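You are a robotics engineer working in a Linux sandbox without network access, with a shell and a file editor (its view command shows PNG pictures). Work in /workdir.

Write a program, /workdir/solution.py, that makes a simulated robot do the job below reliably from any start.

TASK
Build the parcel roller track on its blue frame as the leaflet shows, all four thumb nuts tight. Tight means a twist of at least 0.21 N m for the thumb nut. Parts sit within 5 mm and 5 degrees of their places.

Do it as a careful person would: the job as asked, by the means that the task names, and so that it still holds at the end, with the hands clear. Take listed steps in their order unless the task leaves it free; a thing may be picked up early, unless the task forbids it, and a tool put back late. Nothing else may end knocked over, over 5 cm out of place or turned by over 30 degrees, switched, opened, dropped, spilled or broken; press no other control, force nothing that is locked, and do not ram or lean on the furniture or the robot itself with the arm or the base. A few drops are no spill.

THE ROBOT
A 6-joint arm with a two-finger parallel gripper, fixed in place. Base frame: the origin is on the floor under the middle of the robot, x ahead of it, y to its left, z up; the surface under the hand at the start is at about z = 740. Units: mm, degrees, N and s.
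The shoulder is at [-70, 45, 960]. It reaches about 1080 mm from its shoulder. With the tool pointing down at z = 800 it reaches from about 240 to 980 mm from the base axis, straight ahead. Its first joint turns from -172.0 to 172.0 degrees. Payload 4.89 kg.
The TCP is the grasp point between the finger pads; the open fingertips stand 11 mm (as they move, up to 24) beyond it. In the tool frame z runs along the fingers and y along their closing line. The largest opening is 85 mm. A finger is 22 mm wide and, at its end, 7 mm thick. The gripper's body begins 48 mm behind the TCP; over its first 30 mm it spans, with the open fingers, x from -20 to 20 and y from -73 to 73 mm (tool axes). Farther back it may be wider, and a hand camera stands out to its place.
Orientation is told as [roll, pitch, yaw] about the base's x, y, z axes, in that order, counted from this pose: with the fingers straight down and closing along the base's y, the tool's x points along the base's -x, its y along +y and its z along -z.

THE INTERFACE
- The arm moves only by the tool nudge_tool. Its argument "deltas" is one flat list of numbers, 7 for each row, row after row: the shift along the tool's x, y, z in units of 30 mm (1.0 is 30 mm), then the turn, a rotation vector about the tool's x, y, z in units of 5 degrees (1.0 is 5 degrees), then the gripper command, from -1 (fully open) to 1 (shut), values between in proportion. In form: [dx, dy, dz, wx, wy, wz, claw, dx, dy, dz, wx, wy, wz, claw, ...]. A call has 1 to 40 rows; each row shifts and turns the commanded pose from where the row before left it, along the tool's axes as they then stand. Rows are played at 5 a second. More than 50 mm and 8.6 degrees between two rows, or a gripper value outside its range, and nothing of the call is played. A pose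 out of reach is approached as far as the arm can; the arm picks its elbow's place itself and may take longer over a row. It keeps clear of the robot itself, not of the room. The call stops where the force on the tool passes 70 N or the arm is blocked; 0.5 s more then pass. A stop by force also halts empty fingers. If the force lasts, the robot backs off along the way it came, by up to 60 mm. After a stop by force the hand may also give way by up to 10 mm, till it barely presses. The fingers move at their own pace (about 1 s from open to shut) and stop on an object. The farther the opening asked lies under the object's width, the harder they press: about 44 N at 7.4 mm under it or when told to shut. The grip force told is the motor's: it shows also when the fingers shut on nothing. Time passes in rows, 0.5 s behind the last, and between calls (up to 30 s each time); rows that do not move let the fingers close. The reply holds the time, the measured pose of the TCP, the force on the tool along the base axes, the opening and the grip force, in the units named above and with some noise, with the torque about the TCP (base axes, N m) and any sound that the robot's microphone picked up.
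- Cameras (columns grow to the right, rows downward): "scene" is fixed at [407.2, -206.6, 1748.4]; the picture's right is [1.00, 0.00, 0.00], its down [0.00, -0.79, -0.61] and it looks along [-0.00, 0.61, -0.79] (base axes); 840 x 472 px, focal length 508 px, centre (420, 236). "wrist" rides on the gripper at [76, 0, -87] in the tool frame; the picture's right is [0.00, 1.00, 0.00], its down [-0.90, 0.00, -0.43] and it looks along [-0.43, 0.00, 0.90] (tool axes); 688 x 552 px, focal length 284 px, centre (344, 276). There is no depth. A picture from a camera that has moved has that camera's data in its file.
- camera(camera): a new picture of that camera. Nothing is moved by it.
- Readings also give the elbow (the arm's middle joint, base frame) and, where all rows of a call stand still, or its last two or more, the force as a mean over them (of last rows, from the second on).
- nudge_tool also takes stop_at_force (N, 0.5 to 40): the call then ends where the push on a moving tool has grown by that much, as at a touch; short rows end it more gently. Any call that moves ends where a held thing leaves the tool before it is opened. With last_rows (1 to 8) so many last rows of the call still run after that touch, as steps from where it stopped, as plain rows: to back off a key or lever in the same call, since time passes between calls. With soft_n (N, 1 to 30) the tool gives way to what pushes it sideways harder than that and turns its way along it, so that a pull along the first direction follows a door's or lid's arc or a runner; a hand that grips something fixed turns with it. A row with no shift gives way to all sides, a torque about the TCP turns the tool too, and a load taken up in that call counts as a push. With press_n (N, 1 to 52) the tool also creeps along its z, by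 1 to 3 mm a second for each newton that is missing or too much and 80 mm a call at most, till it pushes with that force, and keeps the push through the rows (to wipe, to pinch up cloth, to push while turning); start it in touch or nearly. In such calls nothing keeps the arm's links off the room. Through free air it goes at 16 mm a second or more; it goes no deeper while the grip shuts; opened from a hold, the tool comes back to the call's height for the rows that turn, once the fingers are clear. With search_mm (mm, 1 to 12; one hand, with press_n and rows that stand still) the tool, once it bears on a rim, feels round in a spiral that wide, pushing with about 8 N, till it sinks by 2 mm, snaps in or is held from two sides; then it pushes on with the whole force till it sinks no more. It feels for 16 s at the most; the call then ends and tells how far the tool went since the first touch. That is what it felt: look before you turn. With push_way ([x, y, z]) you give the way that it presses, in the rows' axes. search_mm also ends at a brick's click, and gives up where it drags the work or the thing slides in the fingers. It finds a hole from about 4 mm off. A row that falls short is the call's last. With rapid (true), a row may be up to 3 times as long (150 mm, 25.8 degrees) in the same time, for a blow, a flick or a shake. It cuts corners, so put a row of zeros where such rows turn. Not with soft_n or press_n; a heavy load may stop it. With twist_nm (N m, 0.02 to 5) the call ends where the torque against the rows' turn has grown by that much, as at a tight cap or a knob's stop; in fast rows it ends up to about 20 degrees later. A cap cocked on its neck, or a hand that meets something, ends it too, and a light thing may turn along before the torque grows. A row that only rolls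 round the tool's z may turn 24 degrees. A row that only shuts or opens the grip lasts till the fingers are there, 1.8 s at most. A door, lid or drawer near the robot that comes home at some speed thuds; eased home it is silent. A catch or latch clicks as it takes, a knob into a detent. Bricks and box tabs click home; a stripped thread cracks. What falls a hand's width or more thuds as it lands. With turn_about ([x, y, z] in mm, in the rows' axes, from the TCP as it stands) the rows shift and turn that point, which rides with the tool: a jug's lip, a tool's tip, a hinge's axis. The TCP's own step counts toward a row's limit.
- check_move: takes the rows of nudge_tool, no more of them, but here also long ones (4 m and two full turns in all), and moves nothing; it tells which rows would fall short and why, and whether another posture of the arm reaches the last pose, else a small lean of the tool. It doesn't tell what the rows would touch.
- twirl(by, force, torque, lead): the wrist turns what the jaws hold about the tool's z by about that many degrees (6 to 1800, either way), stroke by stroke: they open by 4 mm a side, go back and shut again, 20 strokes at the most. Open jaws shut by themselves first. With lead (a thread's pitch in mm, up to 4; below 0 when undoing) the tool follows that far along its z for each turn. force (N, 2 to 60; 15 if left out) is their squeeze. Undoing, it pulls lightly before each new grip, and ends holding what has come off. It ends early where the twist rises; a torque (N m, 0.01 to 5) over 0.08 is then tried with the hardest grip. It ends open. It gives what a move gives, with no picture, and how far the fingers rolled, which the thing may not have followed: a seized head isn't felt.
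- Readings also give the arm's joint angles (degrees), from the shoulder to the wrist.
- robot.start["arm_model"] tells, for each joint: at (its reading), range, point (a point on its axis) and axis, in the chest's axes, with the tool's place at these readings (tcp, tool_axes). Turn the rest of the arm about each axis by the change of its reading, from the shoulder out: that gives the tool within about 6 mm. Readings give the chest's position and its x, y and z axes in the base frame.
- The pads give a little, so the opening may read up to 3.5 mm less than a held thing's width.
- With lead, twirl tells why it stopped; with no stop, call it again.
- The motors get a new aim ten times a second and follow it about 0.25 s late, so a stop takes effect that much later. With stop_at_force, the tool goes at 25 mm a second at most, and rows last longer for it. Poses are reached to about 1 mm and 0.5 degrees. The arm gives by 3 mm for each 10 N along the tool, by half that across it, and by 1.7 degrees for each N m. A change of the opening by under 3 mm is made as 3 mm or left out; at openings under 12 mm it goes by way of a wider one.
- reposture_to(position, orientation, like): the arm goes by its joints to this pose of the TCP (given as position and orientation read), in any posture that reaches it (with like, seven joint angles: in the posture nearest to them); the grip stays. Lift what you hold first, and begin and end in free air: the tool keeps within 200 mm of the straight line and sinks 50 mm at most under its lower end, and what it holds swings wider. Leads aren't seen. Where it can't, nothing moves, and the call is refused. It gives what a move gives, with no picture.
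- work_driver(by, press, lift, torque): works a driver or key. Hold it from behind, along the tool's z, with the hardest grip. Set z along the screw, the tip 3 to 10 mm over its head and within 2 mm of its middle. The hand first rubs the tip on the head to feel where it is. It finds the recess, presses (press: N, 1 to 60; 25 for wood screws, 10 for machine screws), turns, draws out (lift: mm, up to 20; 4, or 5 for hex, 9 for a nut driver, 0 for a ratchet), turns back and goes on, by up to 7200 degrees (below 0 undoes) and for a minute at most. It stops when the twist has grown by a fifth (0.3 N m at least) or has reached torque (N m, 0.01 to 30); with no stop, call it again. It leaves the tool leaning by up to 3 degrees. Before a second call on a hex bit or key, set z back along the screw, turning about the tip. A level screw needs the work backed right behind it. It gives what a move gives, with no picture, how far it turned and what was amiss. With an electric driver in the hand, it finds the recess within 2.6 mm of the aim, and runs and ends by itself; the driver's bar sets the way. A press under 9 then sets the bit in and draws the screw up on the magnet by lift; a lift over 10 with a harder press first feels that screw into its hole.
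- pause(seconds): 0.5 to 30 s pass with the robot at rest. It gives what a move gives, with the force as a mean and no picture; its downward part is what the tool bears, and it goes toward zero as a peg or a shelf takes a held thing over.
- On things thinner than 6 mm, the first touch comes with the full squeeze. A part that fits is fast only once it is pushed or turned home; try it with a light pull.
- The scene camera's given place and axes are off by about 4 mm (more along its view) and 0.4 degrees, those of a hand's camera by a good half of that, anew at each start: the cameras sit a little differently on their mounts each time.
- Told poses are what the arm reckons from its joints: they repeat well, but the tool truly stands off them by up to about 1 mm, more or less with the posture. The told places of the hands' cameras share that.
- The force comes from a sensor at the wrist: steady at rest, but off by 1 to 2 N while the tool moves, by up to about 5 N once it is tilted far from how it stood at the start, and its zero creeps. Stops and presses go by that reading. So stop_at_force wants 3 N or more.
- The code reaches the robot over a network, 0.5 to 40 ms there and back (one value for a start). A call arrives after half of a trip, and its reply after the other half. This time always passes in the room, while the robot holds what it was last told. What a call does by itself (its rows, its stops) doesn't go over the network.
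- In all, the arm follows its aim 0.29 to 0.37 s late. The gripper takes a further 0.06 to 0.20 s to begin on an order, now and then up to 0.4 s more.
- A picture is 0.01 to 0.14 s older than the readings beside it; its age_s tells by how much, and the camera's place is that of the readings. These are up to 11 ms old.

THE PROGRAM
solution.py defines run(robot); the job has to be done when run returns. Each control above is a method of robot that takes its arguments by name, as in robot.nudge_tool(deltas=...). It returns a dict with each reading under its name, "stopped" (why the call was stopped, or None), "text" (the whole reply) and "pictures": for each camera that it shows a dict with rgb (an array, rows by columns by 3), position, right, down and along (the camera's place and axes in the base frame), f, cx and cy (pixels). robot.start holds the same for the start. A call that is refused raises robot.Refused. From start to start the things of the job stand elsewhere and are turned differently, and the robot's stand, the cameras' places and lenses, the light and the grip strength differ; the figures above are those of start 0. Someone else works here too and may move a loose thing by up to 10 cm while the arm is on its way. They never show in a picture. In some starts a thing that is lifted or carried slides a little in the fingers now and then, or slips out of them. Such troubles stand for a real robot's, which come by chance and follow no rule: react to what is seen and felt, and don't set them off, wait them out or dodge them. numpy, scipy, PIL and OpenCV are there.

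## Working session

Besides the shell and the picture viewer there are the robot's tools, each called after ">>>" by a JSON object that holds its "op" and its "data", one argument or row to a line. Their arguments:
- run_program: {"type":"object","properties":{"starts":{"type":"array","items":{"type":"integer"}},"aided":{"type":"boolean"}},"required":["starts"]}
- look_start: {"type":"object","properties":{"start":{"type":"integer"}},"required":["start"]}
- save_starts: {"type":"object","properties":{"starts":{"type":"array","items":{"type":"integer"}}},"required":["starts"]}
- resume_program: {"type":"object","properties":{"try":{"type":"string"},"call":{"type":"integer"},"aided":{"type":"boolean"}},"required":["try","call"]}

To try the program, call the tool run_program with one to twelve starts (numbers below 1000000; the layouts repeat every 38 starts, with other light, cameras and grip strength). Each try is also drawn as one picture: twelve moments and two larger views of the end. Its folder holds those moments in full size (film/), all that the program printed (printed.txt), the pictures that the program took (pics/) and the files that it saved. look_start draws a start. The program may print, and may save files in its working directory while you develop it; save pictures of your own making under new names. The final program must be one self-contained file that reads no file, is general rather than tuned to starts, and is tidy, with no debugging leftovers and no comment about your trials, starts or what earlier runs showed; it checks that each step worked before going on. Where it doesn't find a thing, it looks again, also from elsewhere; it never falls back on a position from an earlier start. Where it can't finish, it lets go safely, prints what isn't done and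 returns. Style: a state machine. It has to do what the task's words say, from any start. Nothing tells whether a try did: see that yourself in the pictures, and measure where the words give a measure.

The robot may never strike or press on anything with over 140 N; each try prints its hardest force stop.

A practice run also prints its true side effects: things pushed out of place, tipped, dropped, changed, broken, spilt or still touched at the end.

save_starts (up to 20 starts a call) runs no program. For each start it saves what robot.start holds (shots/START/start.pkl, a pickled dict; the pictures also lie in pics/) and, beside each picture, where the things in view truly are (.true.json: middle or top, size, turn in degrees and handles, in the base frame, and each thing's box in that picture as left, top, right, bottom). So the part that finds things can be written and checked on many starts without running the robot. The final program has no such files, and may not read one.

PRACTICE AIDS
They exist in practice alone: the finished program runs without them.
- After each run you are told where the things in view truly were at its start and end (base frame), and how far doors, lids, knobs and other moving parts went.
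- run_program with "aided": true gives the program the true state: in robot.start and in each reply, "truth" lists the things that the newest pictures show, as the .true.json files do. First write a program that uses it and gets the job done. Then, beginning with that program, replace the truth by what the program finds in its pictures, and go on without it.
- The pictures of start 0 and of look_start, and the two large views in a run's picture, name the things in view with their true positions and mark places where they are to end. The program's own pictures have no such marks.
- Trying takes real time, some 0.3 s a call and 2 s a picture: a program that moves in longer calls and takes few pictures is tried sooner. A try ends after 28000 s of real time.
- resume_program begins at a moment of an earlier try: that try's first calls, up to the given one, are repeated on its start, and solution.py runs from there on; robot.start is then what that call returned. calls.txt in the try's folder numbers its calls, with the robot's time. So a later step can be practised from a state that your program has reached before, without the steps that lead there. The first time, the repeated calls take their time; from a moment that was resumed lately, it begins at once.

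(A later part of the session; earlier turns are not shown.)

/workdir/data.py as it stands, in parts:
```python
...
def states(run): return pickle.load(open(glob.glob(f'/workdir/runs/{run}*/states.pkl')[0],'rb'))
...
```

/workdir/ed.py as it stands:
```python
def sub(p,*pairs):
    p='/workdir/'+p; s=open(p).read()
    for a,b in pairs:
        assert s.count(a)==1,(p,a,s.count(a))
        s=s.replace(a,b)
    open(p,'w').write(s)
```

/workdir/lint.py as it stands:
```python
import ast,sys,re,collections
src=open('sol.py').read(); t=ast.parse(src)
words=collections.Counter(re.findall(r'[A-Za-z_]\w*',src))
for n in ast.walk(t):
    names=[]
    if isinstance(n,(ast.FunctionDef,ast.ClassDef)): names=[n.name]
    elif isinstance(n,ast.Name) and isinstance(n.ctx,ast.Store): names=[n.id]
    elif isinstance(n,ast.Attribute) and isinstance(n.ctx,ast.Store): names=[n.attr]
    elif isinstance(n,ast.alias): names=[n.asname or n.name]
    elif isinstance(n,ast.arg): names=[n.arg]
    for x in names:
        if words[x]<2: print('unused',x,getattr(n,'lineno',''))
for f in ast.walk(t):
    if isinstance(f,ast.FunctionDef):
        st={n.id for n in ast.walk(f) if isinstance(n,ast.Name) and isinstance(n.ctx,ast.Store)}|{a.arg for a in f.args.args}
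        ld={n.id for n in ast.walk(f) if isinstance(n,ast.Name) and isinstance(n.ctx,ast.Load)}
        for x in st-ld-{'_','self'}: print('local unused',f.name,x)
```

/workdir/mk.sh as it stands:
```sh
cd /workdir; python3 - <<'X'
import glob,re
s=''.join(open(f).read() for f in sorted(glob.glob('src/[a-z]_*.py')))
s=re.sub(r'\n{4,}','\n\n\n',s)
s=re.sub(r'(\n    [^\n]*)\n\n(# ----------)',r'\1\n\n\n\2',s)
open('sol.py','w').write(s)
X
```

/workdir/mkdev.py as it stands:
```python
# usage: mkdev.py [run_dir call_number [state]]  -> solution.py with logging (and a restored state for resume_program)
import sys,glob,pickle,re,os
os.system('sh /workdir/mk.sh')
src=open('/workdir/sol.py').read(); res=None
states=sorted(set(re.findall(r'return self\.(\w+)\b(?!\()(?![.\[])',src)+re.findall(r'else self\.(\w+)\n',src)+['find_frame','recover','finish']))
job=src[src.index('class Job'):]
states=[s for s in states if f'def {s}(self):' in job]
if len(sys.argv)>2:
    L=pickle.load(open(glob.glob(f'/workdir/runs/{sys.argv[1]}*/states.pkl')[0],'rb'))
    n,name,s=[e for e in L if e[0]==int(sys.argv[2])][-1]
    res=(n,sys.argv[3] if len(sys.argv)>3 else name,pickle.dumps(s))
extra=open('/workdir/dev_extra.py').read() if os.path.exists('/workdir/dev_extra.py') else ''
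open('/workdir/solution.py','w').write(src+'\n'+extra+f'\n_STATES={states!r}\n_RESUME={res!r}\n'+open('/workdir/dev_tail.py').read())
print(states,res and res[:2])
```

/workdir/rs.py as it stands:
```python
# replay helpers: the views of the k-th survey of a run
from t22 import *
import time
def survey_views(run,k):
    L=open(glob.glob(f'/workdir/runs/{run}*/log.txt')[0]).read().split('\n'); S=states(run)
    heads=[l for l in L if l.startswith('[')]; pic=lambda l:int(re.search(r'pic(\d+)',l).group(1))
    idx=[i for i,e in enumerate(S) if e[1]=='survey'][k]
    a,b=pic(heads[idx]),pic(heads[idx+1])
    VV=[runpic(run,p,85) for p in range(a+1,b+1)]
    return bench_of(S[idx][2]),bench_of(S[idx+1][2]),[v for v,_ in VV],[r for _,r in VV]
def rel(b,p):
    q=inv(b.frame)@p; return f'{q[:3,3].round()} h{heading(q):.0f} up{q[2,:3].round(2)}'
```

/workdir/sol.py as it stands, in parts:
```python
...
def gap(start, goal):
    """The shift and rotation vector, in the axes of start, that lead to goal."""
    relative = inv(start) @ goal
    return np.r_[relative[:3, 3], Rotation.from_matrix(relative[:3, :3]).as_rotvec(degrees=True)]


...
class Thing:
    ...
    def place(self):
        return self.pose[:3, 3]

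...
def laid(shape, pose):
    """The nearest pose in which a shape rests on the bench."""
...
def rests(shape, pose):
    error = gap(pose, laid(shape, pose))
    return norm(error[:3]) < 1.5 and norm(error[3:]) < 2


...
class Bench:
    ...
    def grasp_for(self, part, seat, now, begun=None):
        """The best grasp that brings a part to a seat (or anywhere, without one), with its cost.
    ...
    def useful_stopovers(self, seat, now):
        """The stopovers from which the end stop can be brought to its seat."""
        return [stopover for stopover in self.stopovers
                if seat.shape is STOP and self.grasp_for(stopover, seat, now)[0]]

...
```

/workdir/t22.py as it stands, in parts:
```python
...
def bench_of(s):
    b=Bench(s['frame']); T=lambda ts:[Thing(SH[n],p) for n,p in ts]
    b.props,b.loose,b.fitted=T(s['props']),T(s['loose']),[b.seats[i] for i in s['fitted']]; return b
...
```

View /workdir/runs/058_start280/film.png

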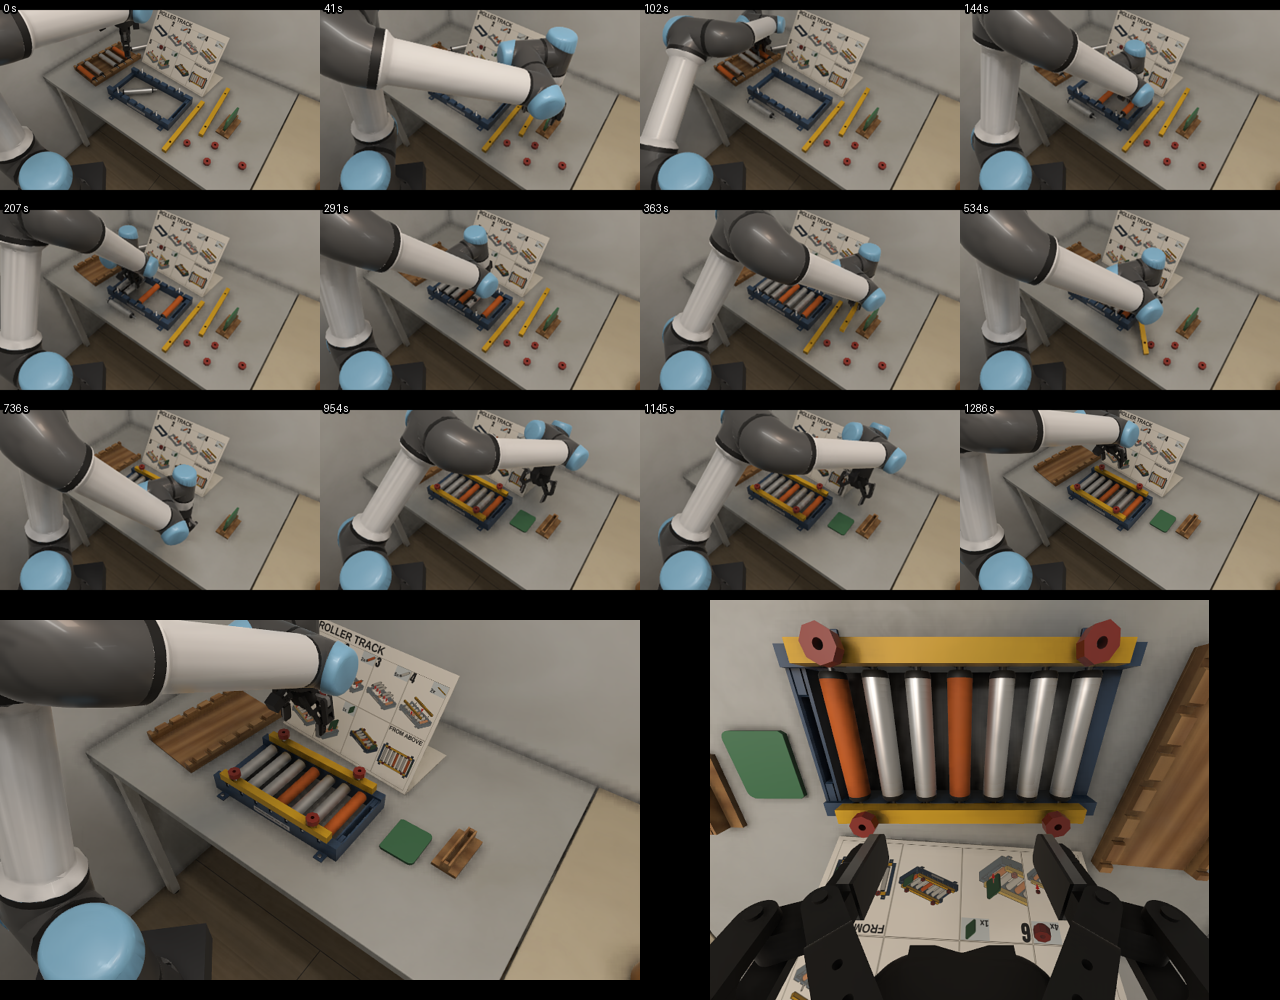

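```bash
cd /workdir; cat > t65.py <<'X'
from rs import *
S=states('058_start280')
for n,name,s in S:
    if name=='choose' and n>520:
        b=bench_of(s)
        for p in b.loose:
            p.fallen=True
            print(n,p.shape.name,p.place.round(1),gap(p.pose,laid(p.shape,p.pose)).round(2),rests(p.shape,p.pose),'frame z',b.frame[2,3].round(2),[b.grasp_for(p,st,s['arm']['aim'])[1] for st in b.useful_stopovers(b.seats[-1],s['arm']['aim'])])
X
python3 t65.py; grep -n 'rests(' src/*.py
```

```text
521 end stop [576.7 286.  741.9] [-0.02  2.07 -0.02 -0.55 -0.    0.46] False frame z 738.7 [inf, inf]
547 end stop [588.9 298.8 744. ] [-0.  0.  0.  0. -0.  0.] True frame z 738.7 [np.float64(14.919160100251124), np.float64(15.758835018267854)]
552 end stop [589.3 299.1 742.1] [-0.02  1.89  0.    0.03  0.    0.53] False frame z 738.7 [inf, inf]
578 end stop [576.8 285.2 744. ] [ 0.  0. -0.  0. -0. -0.] True frame z 738.7 [np.float64(14.916433248876933), np.float64(15.751873857751232)]
583 end stop [577.3 285.9 741.8] [-0.01  2.19 -0.   -0.08 -0.    0.22] False frame z 738.7 [inf, inf]
609 end stop [589.6 299.3 744. ] [-0.  0.  0. -0. -0.  0.] True frame z 738.7 [np.float64(14.919344640356003), np.float64(15.759190771401379)]
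614 end stop [589.9 299.4 741.6] [-0.    2.36 -0.   -0.01  0.    0.08] False frame z 738.7 [inf, inf]
640 end stop [577.5 285.6 744. ] [-0.  0.  0. -0. -0. -0.] True frame z 738.7 [np.float64(14.916159284181823), np.float64(15.751700722444157)]
645 end stop [577.7 286.1 741.9] [-0.02  2.12 -0.01 -0.36 -0.    0.51] False frame z 738.7 [inf, inf]
671 end stop [589.8 298.6 744. ] [-0.  0.  0. -0. -0. -0.] True frame z 738.7 [np.float64(14.918648944294258), np.float64(15.758044110385033)]
676 end stop [590.2 298.9 741.9] [-0.02  2.09 -0.03 -0.95  0.    0.51] False frame z 738.7 [inf, inf]
698 end stop [589.9 298.7 742. ] [-0.02  2.02 -0.03 -0.95  0.    0.51] False frame z 738.7 [inf, inf]
720 end stop [589.9 298.5 742. ] [-0.02  1.96 -0.03 -0.95  0.    0.51] False frame z 738.7 [inf, inf]
src/e_search.py:200:def rests(shape, pose):
src/e_search.py:257:    for result in sorted(results, key=lambda result: -result.agreement - 0.06 * rests(shape, result.pose)):
src/e_search.py:260:            if rests(shape, pose):
src/f_plan.py:221:    ranked, resting = [], rests(part.shape, part.pose)
src/i_job.py:195:            return rests(part.shape, part.pose) and choose_grasp(part, later, now)[0] is None
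```

```bash
cd /workdir; python3 - <<'X'
from ed import sub
sub('src/e_search.py',
('''def rests(shape, pose):
    error = gap(pose, laid(shape, pose))
    return norm(error[:3]) < 1.5 and''','''def rests(shape, pose, play=1.5):
    error = gap(pose, laid(shape, pose))
    return norm(error[:3]) < play and'''))
sub('src/f_plan.py',('ranked, resting = [], rests(part.shape, part.pose)','ranked, resting = [], rests(part.shape, part.pose, play=4)'))
X
(echo "_SIM_LIMIT = 2200; _MOST = 0"; cat drop_extra.py) > dev_extra.py; python3 mkdev.py 058_start280 552; python3 lint.py; python3 t65.py | cut -c1-200 | head -4
```

```text
['approach', 'calibrate', 'carry', 'check', 'choose', 'drag', 'find_frame', 'finish', 'lift', 'park', 'recover', 'set_in', 'start_thread', 'survey', 'take', 'tighten'] (552, 'drag')
521 end stop [576.7 286.  741.9] [-0.02  2.07 -0.02 -0.55 -0.    0.46] False frame z 738.7 [np.float64(15.053980449653869), np.float64(15.416144557720893)]
547 end stop [588.9 298.8 744. ] [-0.  0.  0.  0. -0.  0.] True frame z 738.7 [np.float64(14.919160100251124), np.float64(15.758835018267854)]
552 end stop [589.3 299.1 742.1] [-0.02  1.89  0.    0.03  0.    0.53] False frame z 738.7 [np.float64(15.080810502821269), np.float64(15.387429084919603)]
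578 end stop [576.8 285.2 744. ] [ 0.  0. -0.  0. -0. -0.] True frame z 738.7 [np.float64(14.916433248876933), np.float64(15.751873857751232)]
```

>>> {"op": "resume_program", "data": {
  "try": "058_start280",
  "call": 552,
  "aided": true
}}

```text
start 280: the program ran to its end; ended at 1135 s after 101 calls; force stops 0; side effects: none; picture: runs/059_start280/film.png
truly, at the start (base frame, mm): steel roller middle [367.0, 890.0, 754.0], turned 101.0 degrees; steel roller middle [88.0, 710.0, 763.0], turned 39.0 degrees; steel roller middle [163.0, 770.0, 763.0], turned 39.0 degrees; brake roller middle [237.0, 830.0, 763.0], turned 39.0 degrees; steel roller middle [314.0, 516.0, 754.0], turned -92.0 degrees; steel roller middle [200.0, 800.0, 763.0], turned 39.0 degrees; brake roller middle [51.0, 680.0, 763.0], turned 39.0 degrees; guide bar middle [503.0, 286.0, 750.0], turned -134.0 degrees; guide bar middle [660.0, 346.0, 750.0], turned -130.0 degrees; end stop middle [692.0, 255.0, 790.0], turned -48.0 degrees; thumb nut middle [551.0, 100.0, 749.0], turned -123.0 degrees; thumb nut middle [602.0, 165.0, 749.0], turned 82.0 degrees; thumb nut middle [680.0, 66.0, 749.0], turned -88.0 degrees; thumb nut middle [492.0, 192.0, 749.0], turned -68.0 degrees; leaflet middle [559.0, 661.0, 873.0], turned -50.0 degrees; roller cradle middle [163.0, 770.0, 754.0], turned 39.0 degrees
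truly, at the end (base frame, mm): 
carry: stopped in row 7: the held thing left the tool; the commanded pose is now t
The track is built and its four thumb nuts are tight.
END sim 1135s real 112s cpu 21 calls 653 pics 35
```

```bash
cd /workdir; cat runs/059_start280/log.txt | cut -c1-170 | head -70
```

```text
[0s #553 pic0 cpu1] drag end stop [279.  39.   3.]
      #555 nudge_tool {'stop_at_force': 5} rows=10 z=768.7 F=[-0.2, 0.2, 0.9] T=[0.0, -0.03, 0.03] w=45.2 stopped in row 10: touch
      feel touch=True left=2.9 before [-0.01 -0.02 -0.24 -0.15  0.04  0.12] after [ 0.06  0.19 -2.9  -0.08  0.04  0.14]
      #556 nudge_tool {'press_n': 10} rows=4 z=768.6 F=[1.4, 2.5, 9.5] T=[0.02, 0.03, 0.02] w=45.6 
[968s #557 pic0 cpu1] survey end stop [279.  39.   3.]
      review end stop [-2.6   0.04  2.07  0.   -0.13 -0.  ] agree 0.37 0.37/566
      fallen end stop [281.  21.   5.] 89 up [-0.  1. -0.] agree 0.77
[1001s #579 pic11 cpu17] choose end stop [279.  39.   3.]
[1001s #579 pic11 cpu17] approach end stop [281.  21.   5.]
      follow end stop True [ 0.46 -0.05 -0.04  0.    0.2   0.  ] agree 0.99/146
      follow end stop True [-0.01 -1.96  0.04  0.43 -0.14 -0.61] agree 0.99/146
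[1021s #583 pic13 cpu18] take end stop [281.  22.   3.]
      #585 nudge_tool {'stop_at_force': 8} rows=10 z=754.4 F=[3.4, -0.3, 1.2] T=[0.12, 0.3, -0.17] w=85.2 
      feel touch=False left=-0.5 before [-0.1  -0.12  0.25  0.02 -0.18 -0.09] after [ 0.38 -0.38  0.78  0.03 -0.22 -0.11]
[1028s #587 pic13 cpu18] lift end stop [281.  22.   3.]
      #588 nudge_tool {'stop_at_force': 20} rows=8 z=789.3 F=[3.1, -0.2, 0.1] T=[0.11, 0.31, -0.2] w=84.8 
      feel touch=False left=-0.5 before [ 0.4  -0.2   0.22  0.12 -0.18 -0.09] after [-0.35 -0.62  0.36  0.02 -0.18 -0.09]
[1031s #589 pic13 cpu18] carry end stop [281.  22.   3.]
      #590 nudge_tool {} rows=28 z=884.3 F=[1.8, 0.0, 0.6] T=[0.03, 0.22, -0.07] w=45.2 heard: thud | stopped in row 7: the held thing left the tool; the commanded pose i
carry: the arm stopped on its way: stopped in row 7: the held thing left the tool; the commanded pose is now the measured one
[1033s #590 pic13 cpu18] recover end stop [281.  22.   3.]
[1035s #591 pic13 cpu18] survey end stop [281.  22.   3.]
[1067s #613 pic24 cpu19] choose end stop [275.  26.   3.]
[1067s #613 pic24 cpu20] approach end stop [275.  26.   3.]
      follow end stop True [ 0.46  0.01 -0.51  0.    0.29 -0.  ] agree 1.00/146
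      follow end stop True [-0.02  0.02 -0.06  0.   -0.21 -0.  ] agree 0.99/146
[1073s #617 pic26 cpu20] take end stop [274.  27.   3.]
      #619 nudge_tool {'stop_at_force': 8} rows=10 z=754.8 F=[4.0, 0.4, 1.5] T=[0.06, 0.38, -0.19] w=85.2 
      feel touch=False left=-0.1 before [-0.13 -0.17  0.13  0.06 -0.13 -0.12] after [-0.2  -0.44  0.02  0.07 -0.16 -0.15]
[1080s #621 pic26 cpu20] lift end stop [274.  27.   3.]
      #622 nudge_tool {'stop_at_force': 20} rows=8 z=789.8 F=[3.8, 0.2, -0.4] T=[0.04, 0.41, -0.2] w=84.8 
      feel touch=False left=-0.1 before [-0.1  -0.29 -0.48  0.06 -0.13 -0.12] after [-0.23 -0.15  0.03  0.06 -0.13 -0.12]
[1083s #623 pic26 cpu20] carry end stop [274.  27.   3.]
[1090s #624 pic26 cpu20] set_in end stop [274.  27.   3.]
      pic27 in hand True [-0.4  -0.73  0.01 -0.17  0.08  0.02] agree 0.98/126 w=84.8 F=[0.4, -1.4, -2.4]
      pic28 in hand True [-0.14  0.06 -0.02 -0.09  0.    0.1 ] agree 0.99/126 w=84.8 F=[0.1, -1.7, -2.7]
      #629 nudge_tool {'stop_at_force': 6} rows=11 z=820.0 F=[-0.2, -0.9, -1.6] T=[0.34, 0.21, -0.07] w=84.8 stopped in row 11: touch
      feel touch=True left=2.1 before [ 0.04 -0.44 -0.38  0.18 -0.09  0.  ] after [-1.89  0.55 -0.83 -0.06  0.01  0.15]
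[1097s #630 pic28 cpu20] check end stop [174.   0.  95.]
      in_seat end stop [ 0.24  1.49  0.5   0.62  0.13 -0.08] agree 0.98 0.98/97
[1099s #632 pic29 cpu20] choose end stop [174.   0.  95.]
[1099s #632 pic29 cpu20] approach end stop [173.   0.  62.]
      follow end stop True [-0.   -1.34 -0.43 -0.86  0.    0.  ] agree 0.98/131
      follow end stop True [-0.    0.19  0.47  0.09 -0.    0.  ] agree 0.79/131
[1108s #636 pic31 cpu21] take end stop [174.   1.  62.]
      #638 nudge_tool {'stop_at_force': 8} rows=10 z=839.8 F=[4.9, 0.8, 1.7] T=[0.07, 0.41, -0.27] w=30.8 
      feel touch=False left=-0.5 before [-0.32  0.01 -0.1  -0.07  0.19  0.16] after [-0.33 -0.02  0.33 -0.09  0.24  0.2 ]
[1114s #640 pic31 cpu21] lift end stop [174.   1.  62.]
      #641 nudge_tool {'stop_at_force': 20} rows=8 z=874.4 F=[4.4, 0.5, 0.2] T=[0.05, 0.38, -0.27] w=8.0 
      feel touch=False left=-0.8 before [-0.35  0.1   0.19 -0.07  0.19  0.16] after [-0.43 -0.11  0.64 -0.07  0.19  0.16]
[1118s #642 pic31 cpu21] carry end stop [174.   1.  62.]
[1122s #643 pic31 cpu21] set_in end stop [174.   1.  62.]
      pic32 in hand True [-0.03  0.03 -0.2   0.06 -0.09 -0.03] agree 0.83/48 w=8.0 F=[-4.5, -0.9, -1.2]
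      pic33 in hand True [ 0.   -0.02 -0.02 -0.07 -0.01  0.02] agree 0.75/48 w=8.0 F=[-4.4, -1.4, -1.9]
      #648 nudge_tool {'stop_at_force': 6} rows=11 z=825.0 F=[-4.2, -1.1, -0.7] T=[0.12, -0.42, -0.12] w=8.0 stopped in row 11: touch
      feel touch=True left=1.3 before [ 0.76 -0.05  0.58 -0.11 -0.14 -0.07] after [-0.73  0.03 -1.24 -0.11 -0.14 -0.07]
[1129s #649 pic33 cpu21] check end stop [174.  -0.  88.]
      in_seat end stop [-0.13  0.66 -0.24  0.1   0.06  0.16] agree 0.97 0.97/121
[1131s #651 pic34 cpu21] choose end stop [174.  -0.  88.]
[1131s #651 pic34 cpu21] finish end stop [174.  -0.  88.]
The track is built and its four thumb nuts are tight.
END sim 1135s real 112s cpu 21 calls 653 pics 35
```

```bash
cd /workdir; sh mk.sh; cp sol.py keep/sol_059.py; (echo "_SIM_LIMIT = 2200; _P = {'brake roller':.3,'steel roller':.2,'guide bar':.5,'thumb nut':.4,'end stop':.8}"; cat drop_extra.py) > dev_extra.py; python3 mkdev.py
```

```text
['approach', 'calibrate', 'carry', 'check', 'choose', 'drag', 'find_frame', 'finish', 'lift', 'park', 'recover', 'set_in', 'start_thread', 'survey', 'take', 'tighten'] None
```

>>> {"op": "run_program", "data": {
  "starts": [284,285,286,287,288,290,291,292,293,294],
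  "aided": true
}}

```text
start 284: the program ran to its end; ended at 885 s after 511 calls; force stops 0; side effects: none; picture: runs/060_start284/film.png
truly, at the start (base frame, mm): steel roller middle [339.0, 888.0, 754.0], turned 74.0 degrees; steel roller middle [67.0, 597.0, 763.0], turned 48.0 degrees; steel roller middle [389.0, 484.0, 754.0], turned 21.0 degrees; brake roller middle [196.0, 738.0, 763.0], turned 48.0 degrees; steel roller middle [99.0, 632.0, 763.0], turned 48.0 degrees; steel roller middle [164.0, 703.0, 763.0], turned 48.0 degrees; brake roller middle [35.0, 562.0, 763.0], turned 48.0 degrees; guide bar middle [569.0, 269.0, 750.0], turned 40.0 degrees; guide bar middle [643.0, 251.0, 750.0], turned 50.0 degrees; end stop middle [666.0, 145.0, 790.0], turned -60.0 degrees; thumb nut middle [286.0, 331.0, 749.0], turned 11.0 degrees; thumb nut middle [362.0, 212.0, 749.0], turned -11.0 degrees; thumb nut middle [550.0, 477.0, 749.0], turned 7.0 degrees; thumb nut middle [776.0, 237.0, 749.0], turned 51.0 degrees; leaflet middle [604.0, 681.0, 873.0], turned -45.0 degrees
truly, at the end (base frame, mm): steel roller middle [465.0, 371.0, 775.0], turned -45.0 degrees; steel roller middle [302.0, 533.0, 775.0], turned -45.0 degrees; steel roller middle [367.0, 468.0, 775.0], turned -45.0 degrees; brake roller middle [399.0, 435.0, 775.0], turned 135.0 degrees; steel roller middle [335.0, 501.0, 775.0], turned -45.0 degrees; steel roller middle [432.0, 402.0, 775.0], turned -45.0 degrees; brake roller middle [497.0, 338.0, 775.0], turned -45.0 degrees; guide bar middle [462.0, 497.0, 795.0], turned 135.0 degrees; guide bar middle [337.0, 373.0, 795.0], turned 135.0 degrees; end stop middle [666.0, 145.0, 790.0], turned -60.0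 degrees; thumb nut middle [543.0, 416.0, 821.0], turned -97.0 degrees; thumb nut middle [451.0, 325.0, 783.0], turned 32.0 degrees; thumb nut middle [256.0, 454.0, 821.0], turned -52.0 degrees; thumb nut middle [380.0, 578.0, 821.0], turned -8.0 degrees; leaflet middle [604.0, 681.0, 873.0], turned -45.0 degrees; roller cradle middle [132.0, 668.0, 754.0], turned 47.0 degrees
choose: no thumb nut can be taken
choose: no thumb nut can be taken
choose: no thumb nut can be taken
choose: no thumb nut can be taken
Not fitted: thumb nut, end stop
END sim 884s real 1038s cpu 151 calls 511 pics 183

start 285: the program ran to its end; ended at 1082 s after 602 calls; force stops 0; side effects: none; picture: runs/060_start285/film.png
truly, at the start (base frame, mm): steel roller middle [778.0, -241.0, 763.0], turned -52.0 degrees; steel roller middle [630.0, -54.0, 763.0], turned -52.0 degrees; steel roller middle [689.0, -129.0, 763.0], turned -52.0 degrees; brake roller middle [749.0, -204.0, 763.0], turned -52.0 degrees; steel roller middle [659.0, -91.0, 763.0], turned -52.0 degrees; steel roller middle [719.0, -166.0, 763.0], turned -52.0 degrees; brake roller middle [600.0, -16.0, 763.0], turned -52.0 degrees; guide bar middle [218.0, -488.0, 750.0], turned 125.0 degrees; guide bar middle [284.0, -721.0, 750.0], turned -133.0 degrees; end stop middle [128.0, -566.0, 790.0], turned -127.0 degrees; thumb nut middle [12.0, -501.0, 749.0], turned -3.0 degrees; thumb nut middle [24.0, -601.0, 749.0], turned 69.0 degrees; thumb nut middle [452.0, -481.0, 749.0], turned 105.0 degrees; thumb nut middle [132.0, -747.0, 749.0], turned -161.0 degrees; slotted block middle [128.0, -566.0, 755.0], turned -127.0 degrees
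truly, at the end (base frame, mm): steel roller middle [334.0, -429.0, 775.0], turned -135.0 degrees; steel roller middle [497.0, -266.0, 775.0], turned -135.0 degrees; steel roller middle [431.0, -332.0, 775.0], turned -135.0 degrees; brake roller middle [303.0, -462.0, 775.0], turned -135.0 degrees; steel roller middle [465.0, -300.0, 775.0], turned -135.0 degrees; steel roller middle [367.0, -397.0, 775.0], turned -135.0 degrees; brake roller middle [399.0, -364.0, 775.0], turned 45.0 degrees; guide bar middle [337.0, -302.0, 795.0], turned -135.0 degrees; guide bar middle [462.0, -427.0, 795.0], turned -135.0 degrees; end stop middle [275.0, -487.0, 794.0], turned 45.0 degrees; thumb nut middle [256.0, -383.0, 821.0], turned -142.0 degrees; thumb nut middle [380.0, -508.0, 821.0], turned 82.0 degrees; thumb nut middle [419.0, -221.0, 821.0], turned 37.0 degrees; thumb nut middle [543.0, -345.0, 821.0], turned -98.0 degrees; leaflet middle [621.0, -602.0, 873.0], turned -135.0 degrees; slotted block middle [128.0, -566.0, 755.0], turned -127.0 degrees
carry: stopped in row 22: the held thing left the tool; the commanded pose is now 
approach: the thumb nut isn't where it was
The track is built and its four thumb nuts are tight.
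END sim 1082s real 1258s cpu 198 calls 602 pics 201

start 286: the program ran to its end; ended at 883 s after 526 calls; force stops 0; side effects: none; picture: runs/060_start286/film.png
truly, at the start (base frame, mm): steel roller middle [216.0, 849.0, 757.0], turned -161.0 degrees; steel roller middle [294.0, 486.0, 754.0], turned 64.0 degrees; steel roller middle [195.0, 388.0, 754.0], turned 60.0 degrees; brake roller middle [158.0, 775.0, 763.0], turned 45.0 degrees; steel roller middle [57.0, 673.0, 763.0], turned 45.0 degrees; steel roller middle [125.0, 741.0, 763.0], turned 45.0 degrees; brake roller middle [-11.0, 605.0, 763.0], turned 45.0 degrees; guide bar middle [533.0, 283.0, 750.0], turned 45.0 degrees; guide bar middle [557.0, 218.0, 750.0], turned 35.0 degrees; end stop middle [696.0, 201.0, 790.0], turned -57.0 degrees; thumb nut middle [310.0, 320.0, 749.0], turned 158.0 degrees; thumb nut middle [452.0, 366.0, 749.0], turned 2.0 degrees; thumb nut middle [613.0, 39.0, 749.0], turned 69.0 degrees; thumb nut middle [696.0, 447.0, 749.0], turned -137.0 degrees; roller cradle middle [91.0, 707.0, 754.0], turned 45.0 degrees
truly, at the end (base frame, mm): steel roller middle [430.0, 406.0, 775.0], turned 135.0 degrees; steel roller middle [397.0, 438.0, 775.0], turned 135.0 degrees; steel roller middle [299.0, 535.0, 775.0], turned 135.0 degrees; brake roller middle [364.0, 470.0, 775.0], turned -45.0 degrees; steel roller middle [267.0, 568.0, 775.0], turned -45.0 degrees; steel roller middle [332.0, 503.0, 775.0], turned -45.0 degrees; brake roller middle [461.0, 373.0, 775.0], turned -45.0 degrees; guide bar middle [302.0, 408.0, 795.0], turned 135.0 degrees; guide bar middle [427.0, 532.0, 795.0], turned 135.0 degrees; end stop middle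 [696.0, 201.0, 790.0], turned -57.0 degrees; thumb nut middle [221.0, 489.0, 821.0], turned 83.0 degrees; thumb nut middle [355.0, 431.0, 784.0], turned -21.0 degrees; thumb nut middle [508.0, 451.0, 821.0], turned -7.0 degrees; thumb nut middle [345.0, 614.0, 821.0], turned 128.0 degrees; leaflet middle [544.0, 678.0, 873.0], turned -31.0 degrees; roller cradle middle [91.0, 707.0, 754.0], turned 45.0 degrees
take: the fingers closed to 0 mm on the thumb nut
choose: no thumb nut can be taken
choose: no thumb nut can be taken
choose: no thumb nut can be taken
choose: no thumb nut can be taken
Not fitted: thumb nut, end stop
END sim 883s real 1031s cpu 127 calls 526 pics 181

start 287: the program ran to its end; ended at 1341 s after 748 calls; force stops 0; side effects: none; picture: runs/060_start287/film.png
truly, at the start (base frame, mm): steel roller middle [739.0, -504.0, 754.0], turned -178.0 degrees; steel roller middle [462.0, -195.0, 763.0], turned -52.0 degrees; steel roller middle [522.0, -270.0, 763.0], turned -52.0 degrees; brake roller middle [581.0, -345.0, 763.0], turned -52.0 degrees; steel roller middle [492.0, -233.0, 763.0], turned -52.0 degrees; steel roller middle [551.0, -308.0, 763.0], turned -52.0 degrees; brake roller middle [432.0, -158.0, 763.0], turned -52.0 degrees; guide bar middle [147.0, -643.0, 750.0], turned -48.0 degrees; guide bar middle [127.0, -687.0, 750.0], turned -45.0 degrees; end stop middle [112.0, -785.0, 790.0], turned -132.0 degrees; thumb nut middle [-25.0, -745.0, 749.0], turned -50.0 degrees; thumb nut middle [234.0, -897.0, 749.0], turned -105.0 degrees; thumb nut middle [29.0, -688.0, 749.0], turned 97.0 degrees; thumb nut middle [-136.0, -709.0, 749.0], turned 146.0 degrees; roller cradle middle [522.0, -270.0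, 754.0], turned -52.0 degrees
truly, at the end (base frame, mm): steel roller middle [394.0, -440.0, 775.0], turned 45.0 degrees; steel roller middle [426.0, -408.0, 775.0], turned 45.0 degrees; steel roller middle [296.0, -537.0, 775.0], turned -135.0 degrees; brake roller middle [231.0, -604.0, 775.0], turned -135.0 degrees; steel roller middle [361.0, -473.0, 775.0], turned -135.0 degrees; steel roller middle [264.0, -571.0, 775.0], turned -135.0 degrees; brake roller middle [329.0, -506.0, 775.0], turned -135.0 degrees; guide bar middle [267.0, -443.0, 795.0], turned -135.0 degrees; guide bar middle [392.0, -568.0, 795.0], turned -135.0 degrees; end stop middle [174.0, -702.0, 744.0], turned 65.0 degrees; thumb nut middle [348.0, -362.0, 821.0], turned -7.0 degrees; thumb nut middle [310.0, -649.0, 821.0], turned 127.0 degrees; thumb nut middle [472.0, -486.0, 821.0], turned 83.0 degrees; thumb nut middle [185.0, -525.0, 821.0], turned 37.0 degrees; leaflet middle [471.0, -765.0, 873.0], turned -129.0 degrees; roller cradle middle [522.0, -270.0, 754.0], turned -52.0 degrees
lift: stopped in row 7: the held thing left the tool; the commanded pose is now th
approach: the thumb nut isn't where it was
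Not fitted: end stop
END sim 1342s real 1535s cpu 249 calls 748 pics 258

start 288: the program ran to its end; ended at 1090 s after 633 calls; force stops 0; side effects: track nut1 on the floor; picture: runs/060_start288/film.png
truly, at the start (base frame, mm): steel roller middle [252.0, 754.0, 763.0], turned 39.0 degrees; steel roller middle [66.0, 603.0, 763.0], turned 39.0 degrees; steel roller middle [299.0, 838.0, 754.0], turned 60.0 degrees; brake roller middle [215.0, 724.0, 763.0], turned 39.0 degrees; steel roller middle [103.0, 633.0, 763.0], turned 39.0 degrees; steel roller middle [363.0, 421.0, 754.0], turned 24.0 degrees; brake roller middle [29.0, 573.0, 763.0], turned 39.0 degrees; guide bar middle [547.0, 269.0, 750.0], turned 57.0 degrees; guide bar middle [596.0, 208.0, 750.0], turned 42.0 degrees; end stop middle [769.0, 235.0, 790.0], turned -21.0 degrees; thumb nut middle [306.0, 352.0, 749.0], turned -77.0 degrees; thumb nut middle [587.0, 5.0, 749.0], turned -97.0 degrees; thumb nut middle [668.0, 183.0, 749.0], turned 83.0 degrees; thumb nut middle [578.0, 88.0, 749.0], turned -61.0 degrees; leaflet middle [660.0, 623.0, 873.0], turned -37.0 degrees
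truly, at the end (base frame, mm): steel roller middle [433.0, 403.0, 775.0], turned -45.0 degrees; steel roller middle [335.0, 500.0, 775.0], turned -45.0 degrees; steel roller middle [465.0, 370.0, 775.0], turned -45.0 degrees; brake roller middle [497.0, 338.0, 775.0], turned -45.0 degrees; steel roller middle [367.0, 468.0, 775.0], turned -45.0 degrees; steel roller middle [302.0, 533.0, 775.0], turned 135.0 degrees; brake roller middle [399.0, 435.0, 775.0], turned -45.0 degrees; guide bar middle [337.0, 373.0, 795.0], turned 135.0 degrees; guide bar middle [462.0, 497.0, 795.0], turned 135.0 degrees; end stop middle [769.0, 235.0, 790.0], turned -21.0 degrees; thumb nut middle [256.0, 454.0, 821.0], turned -143.0 degrees; thumb nut middle [380.0, 578.0, 821.0], turned -52.0 degrees; thumb nut middle [543.0, 416.0, 821.0], turned 38.0 degrees; leaflet middle [661.0, 624.0, 873.0], turned -37.0 degrees; roller cradle middle [141.0, 664.0, 754.0], turned 39.0 degrees
choose: no thumb nut can be taken
choose: no thumb nut can be taken
choose: no thumb nut can be taken
Not fitted: thumb nut, end stop
END sim 1090s real 1266s cpu 181 calls 633 pics 230

start 290: the program ran to its end; ended at 822 s after 355 calls; force stops 0; side effects: none; picture: runs/060_start290/film.png
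truly, at the start (base frame, mm): steel roller middle [401.0, 916.0, 754.0], turned -85.0 degrees; steel roller middle [77.0, 660.0, 763.0], turned 35.0 degrees; steel roller middle [155.0, 715.0, 763.0], turned 35.0 degrees; brake roller middle [234.0, 770.0, 763.0], turned 35.0 degrees; steel roller middle [283.0, 400.0, 754.0], turned -136.0 degrees; steel roller middle [194.0, 742.0, 763.0], turned 35.0 degrees; brake roller middle [38.0, 632.0, 763.0], turned 35.0 degrees; guide bar middle [553.0, 312.0, 750.0], turned 47.0 degrees; guide bar middle [589.0, 279.0, 750.0], turned 45.0 degrees; end stop middle [696.0, 224.0, 790.0], turned -46.0 degrees; thumb nut middle [634.0, 256.0, 749.0], turned -141.0 degrees; thumb nut middle [354.0, 268.0, 749.0], turned 154.0 degrees; thumb nut middle [594.0, 147.0, 749.0], turned 40.0 degrees; thumb nut middle [410.0, 336.0, 749.0], turned -114.0 degrees; roller cradle middle [155.0, 715.0, 754.0], turned 35.0 degrees
truly, at the end (base frame, mm): steel roller middle [432.0, 473.0, 775.0], turned 135.0 degrees; steel roller middle [302.0, 604.0, 775.0], turned -45.0 degrees; steel roller middle [235.0, 627.0, 754.0], turned 133.0 degrees; brake roller middle [497.0, 408.0, 775.0], turned -45.0 degrees; steel roller middle [367.0, 539.0, 775.0], turned -45.0 degrees; steel roller middle [334.0, 571.0, 775.0], turned -45.0 degrees; brake roller middle [400.0, 505.0, 775.0], turned -45.0 degrees; guide bar middle [553.0, 312.0, 750.0], turned 47.0 degrees; guide bar middle [589.0, 279.0, 750.0], turned 45.0 degrees; end stop middle [696.0, 224.0, 790.0], turned -46.0 degrees; thumb nut middle [634.0, 256.0, 749.0], turned -141.0 degrees; thumb nut middle [354.0, 268.0, 749.0], turned 154.0 degrees; thumb nut middle [594.0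, 147.0, 749.0], turned 40.0 degrees; thumb nut middle [410.0, 336.0, 749.0], turned -114.0 degrees; leaflet middle [675.0, 632.0, 873.0], turned -51.0 degrees; roller cradle middle [154.0, 717.0, 754.0], turned 36.0 degrees
choose: no steel roller can be taken
choose: no steel roller can be taken
choose: no steel roller can be taken
choose: no steel roller can be taken
Not fitted: steel roller, guide bar, guide bar, thumb nut, thumb nut, thumb nut, thumb nut, end stop
END sim 822s real 1337s cpu 394 calls 355 pics 140

start 291: the program ran to its end; ended at 1509 s after 852 calls; force stops 0; side effects: none; picture: runs/060_start291/film.png
truly, at the start (base frame, mm): steel roller middle [349.0, 915.0, 754.0], turned -112.0 degrees; steel roller middle [211.0, 483.0, 754.0], turned 24.0 degrees; steel roller middle [137.0, 722.0, 763.0], turned 44.0 degrees; brake roller middle [206.0, 789.0, 763.0], turned 44.0 degrees; steel roller middle [102.0, 689.0, 763.0], turned 44.0 degrees; steel roller middle [339.0, 581.0, 758.0], turned 5.0 degrees; brake roller middle [33.0, 623.0, 763.0], turned 44.0 degrees; guide bar middle [545.0, 317.0, 750.0], turned 46.0 degrees; guide bar middle [626.0, 311.0, 750.0], turned 44.0 degrees; end stop middle [715.0, 258.0, 790.0], turned -54.0 degrees; thumb nut middle [716.0, 153.0, 749.0], turned 3.0 degrees; thumb nut middle [590.0, 141.0, 749.0], turned -68.0 degrees; thumb nut middle [616.0, 213.0, 749.0], turned -61.0 degrees; thumb nut middle [364.0, 336.0, 749.0], turned -40.0 degrees; leaflet middle [629.0, 706.0, 873.0], turned -51.0 degrees
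truly, at the end (base frame, mm): steel roller middle [464.0, 441.0, 775.0], turned 135.0 degrees; steel roller middle [432.0, 473.0, 775.0], turned -45.0 degrees; steel roller middle [335.0, 571.0, 775.0], turned -45.0 degrees; brake roller middle [399.0, 506.0, 775.0], turned -45.0 degrees; steel roller middle [303.0, 604.0, 775.0], turned -45.0 degrees; steel roller middle [367.0, 538.0, 775.0], turned -45.0 degrees; brake roller middle [497.0, 407.0, 775.0], turned -45.0 degrees; guide bar middle [461.0, 568.0, 795.0], turned -45.0 degrees; guide bar middle [338.0, 443.0, 795.0], turned 135.0 degrees; end stop middle [523.0, 381.0, 794.0], turned -45.0 degrees; thumb nut middle [543.0, 486.0, 821.0], turned -97.0 degrees; thumb nut middle [380.0, 649.0, 821.0], turned 173.0 degrees; thumb nut middle [256.0, 525.0, 821.0], turned 82.0 degrees; thumb nut middle [419.0, 362.0, 821.0], turned 172.0 degrees; leaflet middle [629.0, 706.0, 873.0], turned -51.0 degrees; roller cradle middle [137.0, 723.0, 754.0], turned 44.0 degrees
carry: stopped in row 14: the held thing left the tool; the commanded pose is now 
lift: stopped in row 7: the held thing left the tool; the commanded pose is now th
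carry: stopped in row 9: the held thing left the tool; the commanded pose is now t
The track is built and its four thumb nuts are tight.
END sim 1509s real 1651s cpu 250 calls 852 pics 296

start 292: the program ran to its end; ended at 1039 s after 603 calls; force stops 0; side effects: none; picture: runs/060_start292/film.png
truly, at the start (base frame, mm): steel roller middle [199.0, 720.0, 763.0], turned 43.0 degrees; steel roller middle [23.0, 557.0, 763.0], turned 43.0 degrees; steel roller middle [94.0, 622.0, 763.0], turned 43.0 degrees; brake roller middle [300.0, 846.0, 754.0], turned -12.0 degrees; steel roller middle [59.0, 590.0, 763.0], turned 43.0 degrees; steel roller middle [129.0, 655.0, 763.0], turned 43.0 degrees; brake roller middle [224.0, 350.0, 754.0], turned -121.0 degrees; guide bar middle [476.0, 289.0, 750.0], turned 50.0 degrees; guide bar middle [495.0, 217.0, 750.0], turned 47.0 degrees; end stop middle [692.0, 223.0, 790.0], turned -22.0 degrees; thumb nut middle [505.0, 95.0, 749.0], turned -156.0 degrees; thumb nut middle [632.0, 141.0, 749.0], turned 49.0 degrees; thumb nut middle [567.0, 150.0, 749.0], turned 122.0 degrees; thumb nut middle [579.0, -27.0, 749.0], turned 166.0 degrees; slotted block middle [692.0, 223.0, 755.0], turned -22.0 degrees
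truly, at the end (base frame, mm): steel roller middle [394.0, 370.0, 775.0], turned 135.0 degrees; steel roller middle [231.0, 533.0, 775.0], turned -45.0 degrees; steel roller middle [296.0, 468.0, 775.0], turned -45.0 degrees; brake roller middle [328.0, 434.0, 775.0], turned -45.0 degrees; steel roller middle [264.0, 500.0, 775.0], turned 135.0 degrees; steel roller middle [361.0, 403.0, 775.0], turned -45.0 degrees; brake roller middle [426.0, 338.0, 775.0], turned -45.0 degrees; guide bar middle [267.0, 373.0, 795.0], turned 135.0 degrees; guide bar middle [392.0, 498.0, 795.0], turned 135.0 degrees; end stop middle [452.0, 311.0, 794.0], turned 135.0 degrees; thumb nut middle [348.0, 291.0, 821.0], turned -142.0 degrees; thumb nut middle [472.0, 416.0, 821.0], turned -7.0 degrees; thumb nut middle [310.0, 578.0, 821.0], turned -7.0 degrees; thumb nut middle [185.0, 454.0, 821.0], turned 172.0 degrees; leaflet middle [574.0, 612.0, 873.0], turned -43.0 degrees; roller cradle middle [94.0, 622.0, 754.0], turned 43.0 degrees
The track is built and its four thumb nuts are tight.
END sim 1039s real 1148s cpu 160 calls 603 pics 205

start 293: the program ran to its end; ended at 565 s after 266 calls; force stops 0; side effects: none; picture: runs/060_start293/film.png
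truly, at the start (base frame, mm): steel roller middle [920.0, -212.0, 763.0], turned -45.0 degrees; steel roller middle [751.0, -43.0, 763.0], turned -45.0 degrees; steel roller middle [1033.0, -310.0, 754.0], turned -66.0 degrees; brake roller middle [886.0, -178.0, 763.0], turned -45.0 degrees; steel roller middle [784.0, -77.0, 763.0], turned -45.0 degrees; steel roller middle [852.0, -144.0, 763.0], turned -45.0 degrees; brake roller middle [717.0, -9.0, 763.0], turned -45.0 degrees; guide bar middle [432.0, -491.0, 750.0], turned -43.0 degrees; guide bar middle [414.0, -574.0, 750.0], turned -42.0 degrees; end stop middle [318.0, -599.0, 790.0], turned -114.0 degrees; thumb nut middle [630.0, -406.0, 749.0], turned 44.0 degrees; thumb nut middle [182.0, -607.0, 749.0], turned 175.0 degrees; thumb nut middle [587.0, -345.0, 749.0], turned 56.0 degrees; thumb nut middle [384.0, -710.0, 749.0], turned 85.0 degrees
truly, at the end (base frame, mm): steel roller middle [920.0, -212.0, 763.0], turned -45.0 degrees; steel roller middle [718.0, -175.0, 754.0], turned 44.0 degrees; steel roller middle [1033.0, -310.0, 754.0], turned -66.0 degrees; brake roller middle [515.0, -462.0, 775.0], turned 45.0 degrees; steel roller middle [785.0, -76.0, 763.0], turned -45.0 degrees; steel roller middle [852.0, -144.0, 763.0], turned -45.0 degrees; brake roller middle [612.0, -365.0, 775.0], turned -135.0 degrees; guide bar middle [432.0, -491.0, 750.0], turned -43.0 degrees; guide bar middle [414.0, -574.0, 750.0], turned -42.0 degrees; end stop middle [318.0, -599.0, 790.0], turned -114.0 degrees; thumb nut middle [746.0, -521.0, 749.0], turned -36.0 degrees; thumb nut middle [182.0, -607.0, 749.0], turned 175.0 degrees; thumb nut middle [512.0, -265.0, 749.0], turned 56.0 degrees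; thumb nut middle [384.0, -710.0, 749.0], turned 85.0 degrees; leaflet middle [828.0, -605.0, 873.0], turned -144.0 degrees; roller cradle middle [818.0, -110.0, 754.0], turned -45.0 degrees
lift: stopped in row 4: the held thing left the tool; the commanded pose is now th
lift: stopped in row 4: the held thing left the tool; the commanded pose is now th
take: the fingers closed to 0 mm on the steel roller
Not fitted: steel roller, steel roller, steel roller, steel roller, steel roller, guide bar, guide bar, thumb 
END sim 565s real 956s cpu 218 calls 266 pics 100

start 294: the program ran to its end; ended at 1391 s after 792 calls; force stops 0; side effects: track nut3 on the floor; picture: runs/060_start294/film.png
truly, at the start (base frame, mm): steel roller middle [296.0, 857.0, 758.0], turned -46.0 degrees; steel roller middle [90.0, 674.0, 763.0], turned 50.0 degrees; steel roller middle [151.0, 747.0, 763.0], turned 50.0 degrees; brake roller middle [356.0, 541.0, 754.0], turned 89.0 degrees; steel roller middle [120.0, 710.0, 763.0], turned 50.0 degrees; steel roller middle [182.0, 784.0, 763.0], turned 50.0 degrees; brake roller middle [82.0, 578.0, 757.0], turned -143.0 degrees; guide bar middle [544.0, 335.0, 750.0], turned 35.0 degrees; guide bar middle [582.0, 271.0, 750.0], turned 46.0 degrees; end stop middle [735.0, 316.0, 790.0], turned -25.0 degrees; thumb nut middle [363.0, 324.0, 749.0], turned 123.0 degrees; thumb nut middle [650.0, 62.0, 749.0], turned 57.0 degrees; thumb nut middle [632.0, 147.0, 749.0], turned -100.0 degrees; thumb nut middle [534.0, 146.0, 749.0], turned 86.0 degrees
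truly, at the end (base frame, mm): steel roller middle [465.0, 441.0, 775.0], turned -45.0 degrees; steel roller middle [302.0, 603.0, 775.0], turned -45.0 degrees; steel roller middle [367.0, 539.0, 775.0], turned -45.0 degrees; brake roller middle [400.0, 506.0, 775.0], turned 135.0 degrees; steel roller middle [335.0, 571.0, 775.0], turned -45.0 degrees; steel roller middle [432.0, 474.0, 775.0], turned -45.0 degrees; brake roller middle [498.0, 408.0, 775.0], turned -45.0 degrees; guide bar middle [462.0, 568.0, 795.0], turned 135.0 degrees; guide bar middle [338.0, 444.0, 795.0], turned 135.0 degrees; end stop middle [735.0, 316.0, 790.0], turned -25.0 degrees; thumb nut middle [543.0, 486.0, 821.0], turned -142.0 degrees; thumb nut middle [380.0, 649.0, 821.0], turned -8.0 degrees; thumb nut middle [256.0, 525.0, 821.0], turned 83.0 degrees; thumb nut middle [573.0, 222.0, 9.0], turned 154.0 degrees; leaflet middle [648.0, 652.0, 873.0], turned -46.0 degrees; roller cradle middle [152.0, 748.0, 754.0], turned 50.0 degrees
carry: stopped in row 6: the held thing left the tool; the commanded pose is now t
choose: no thumb nut can be taken
choose: no thumb nut can be taken
choose: no thumb nut can be taken
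choose: no thumb nut can be taken
Not fitted: thumb nut, end stop
END sim 1391s real 1518s cpu 224 calls 792 pics 300
```

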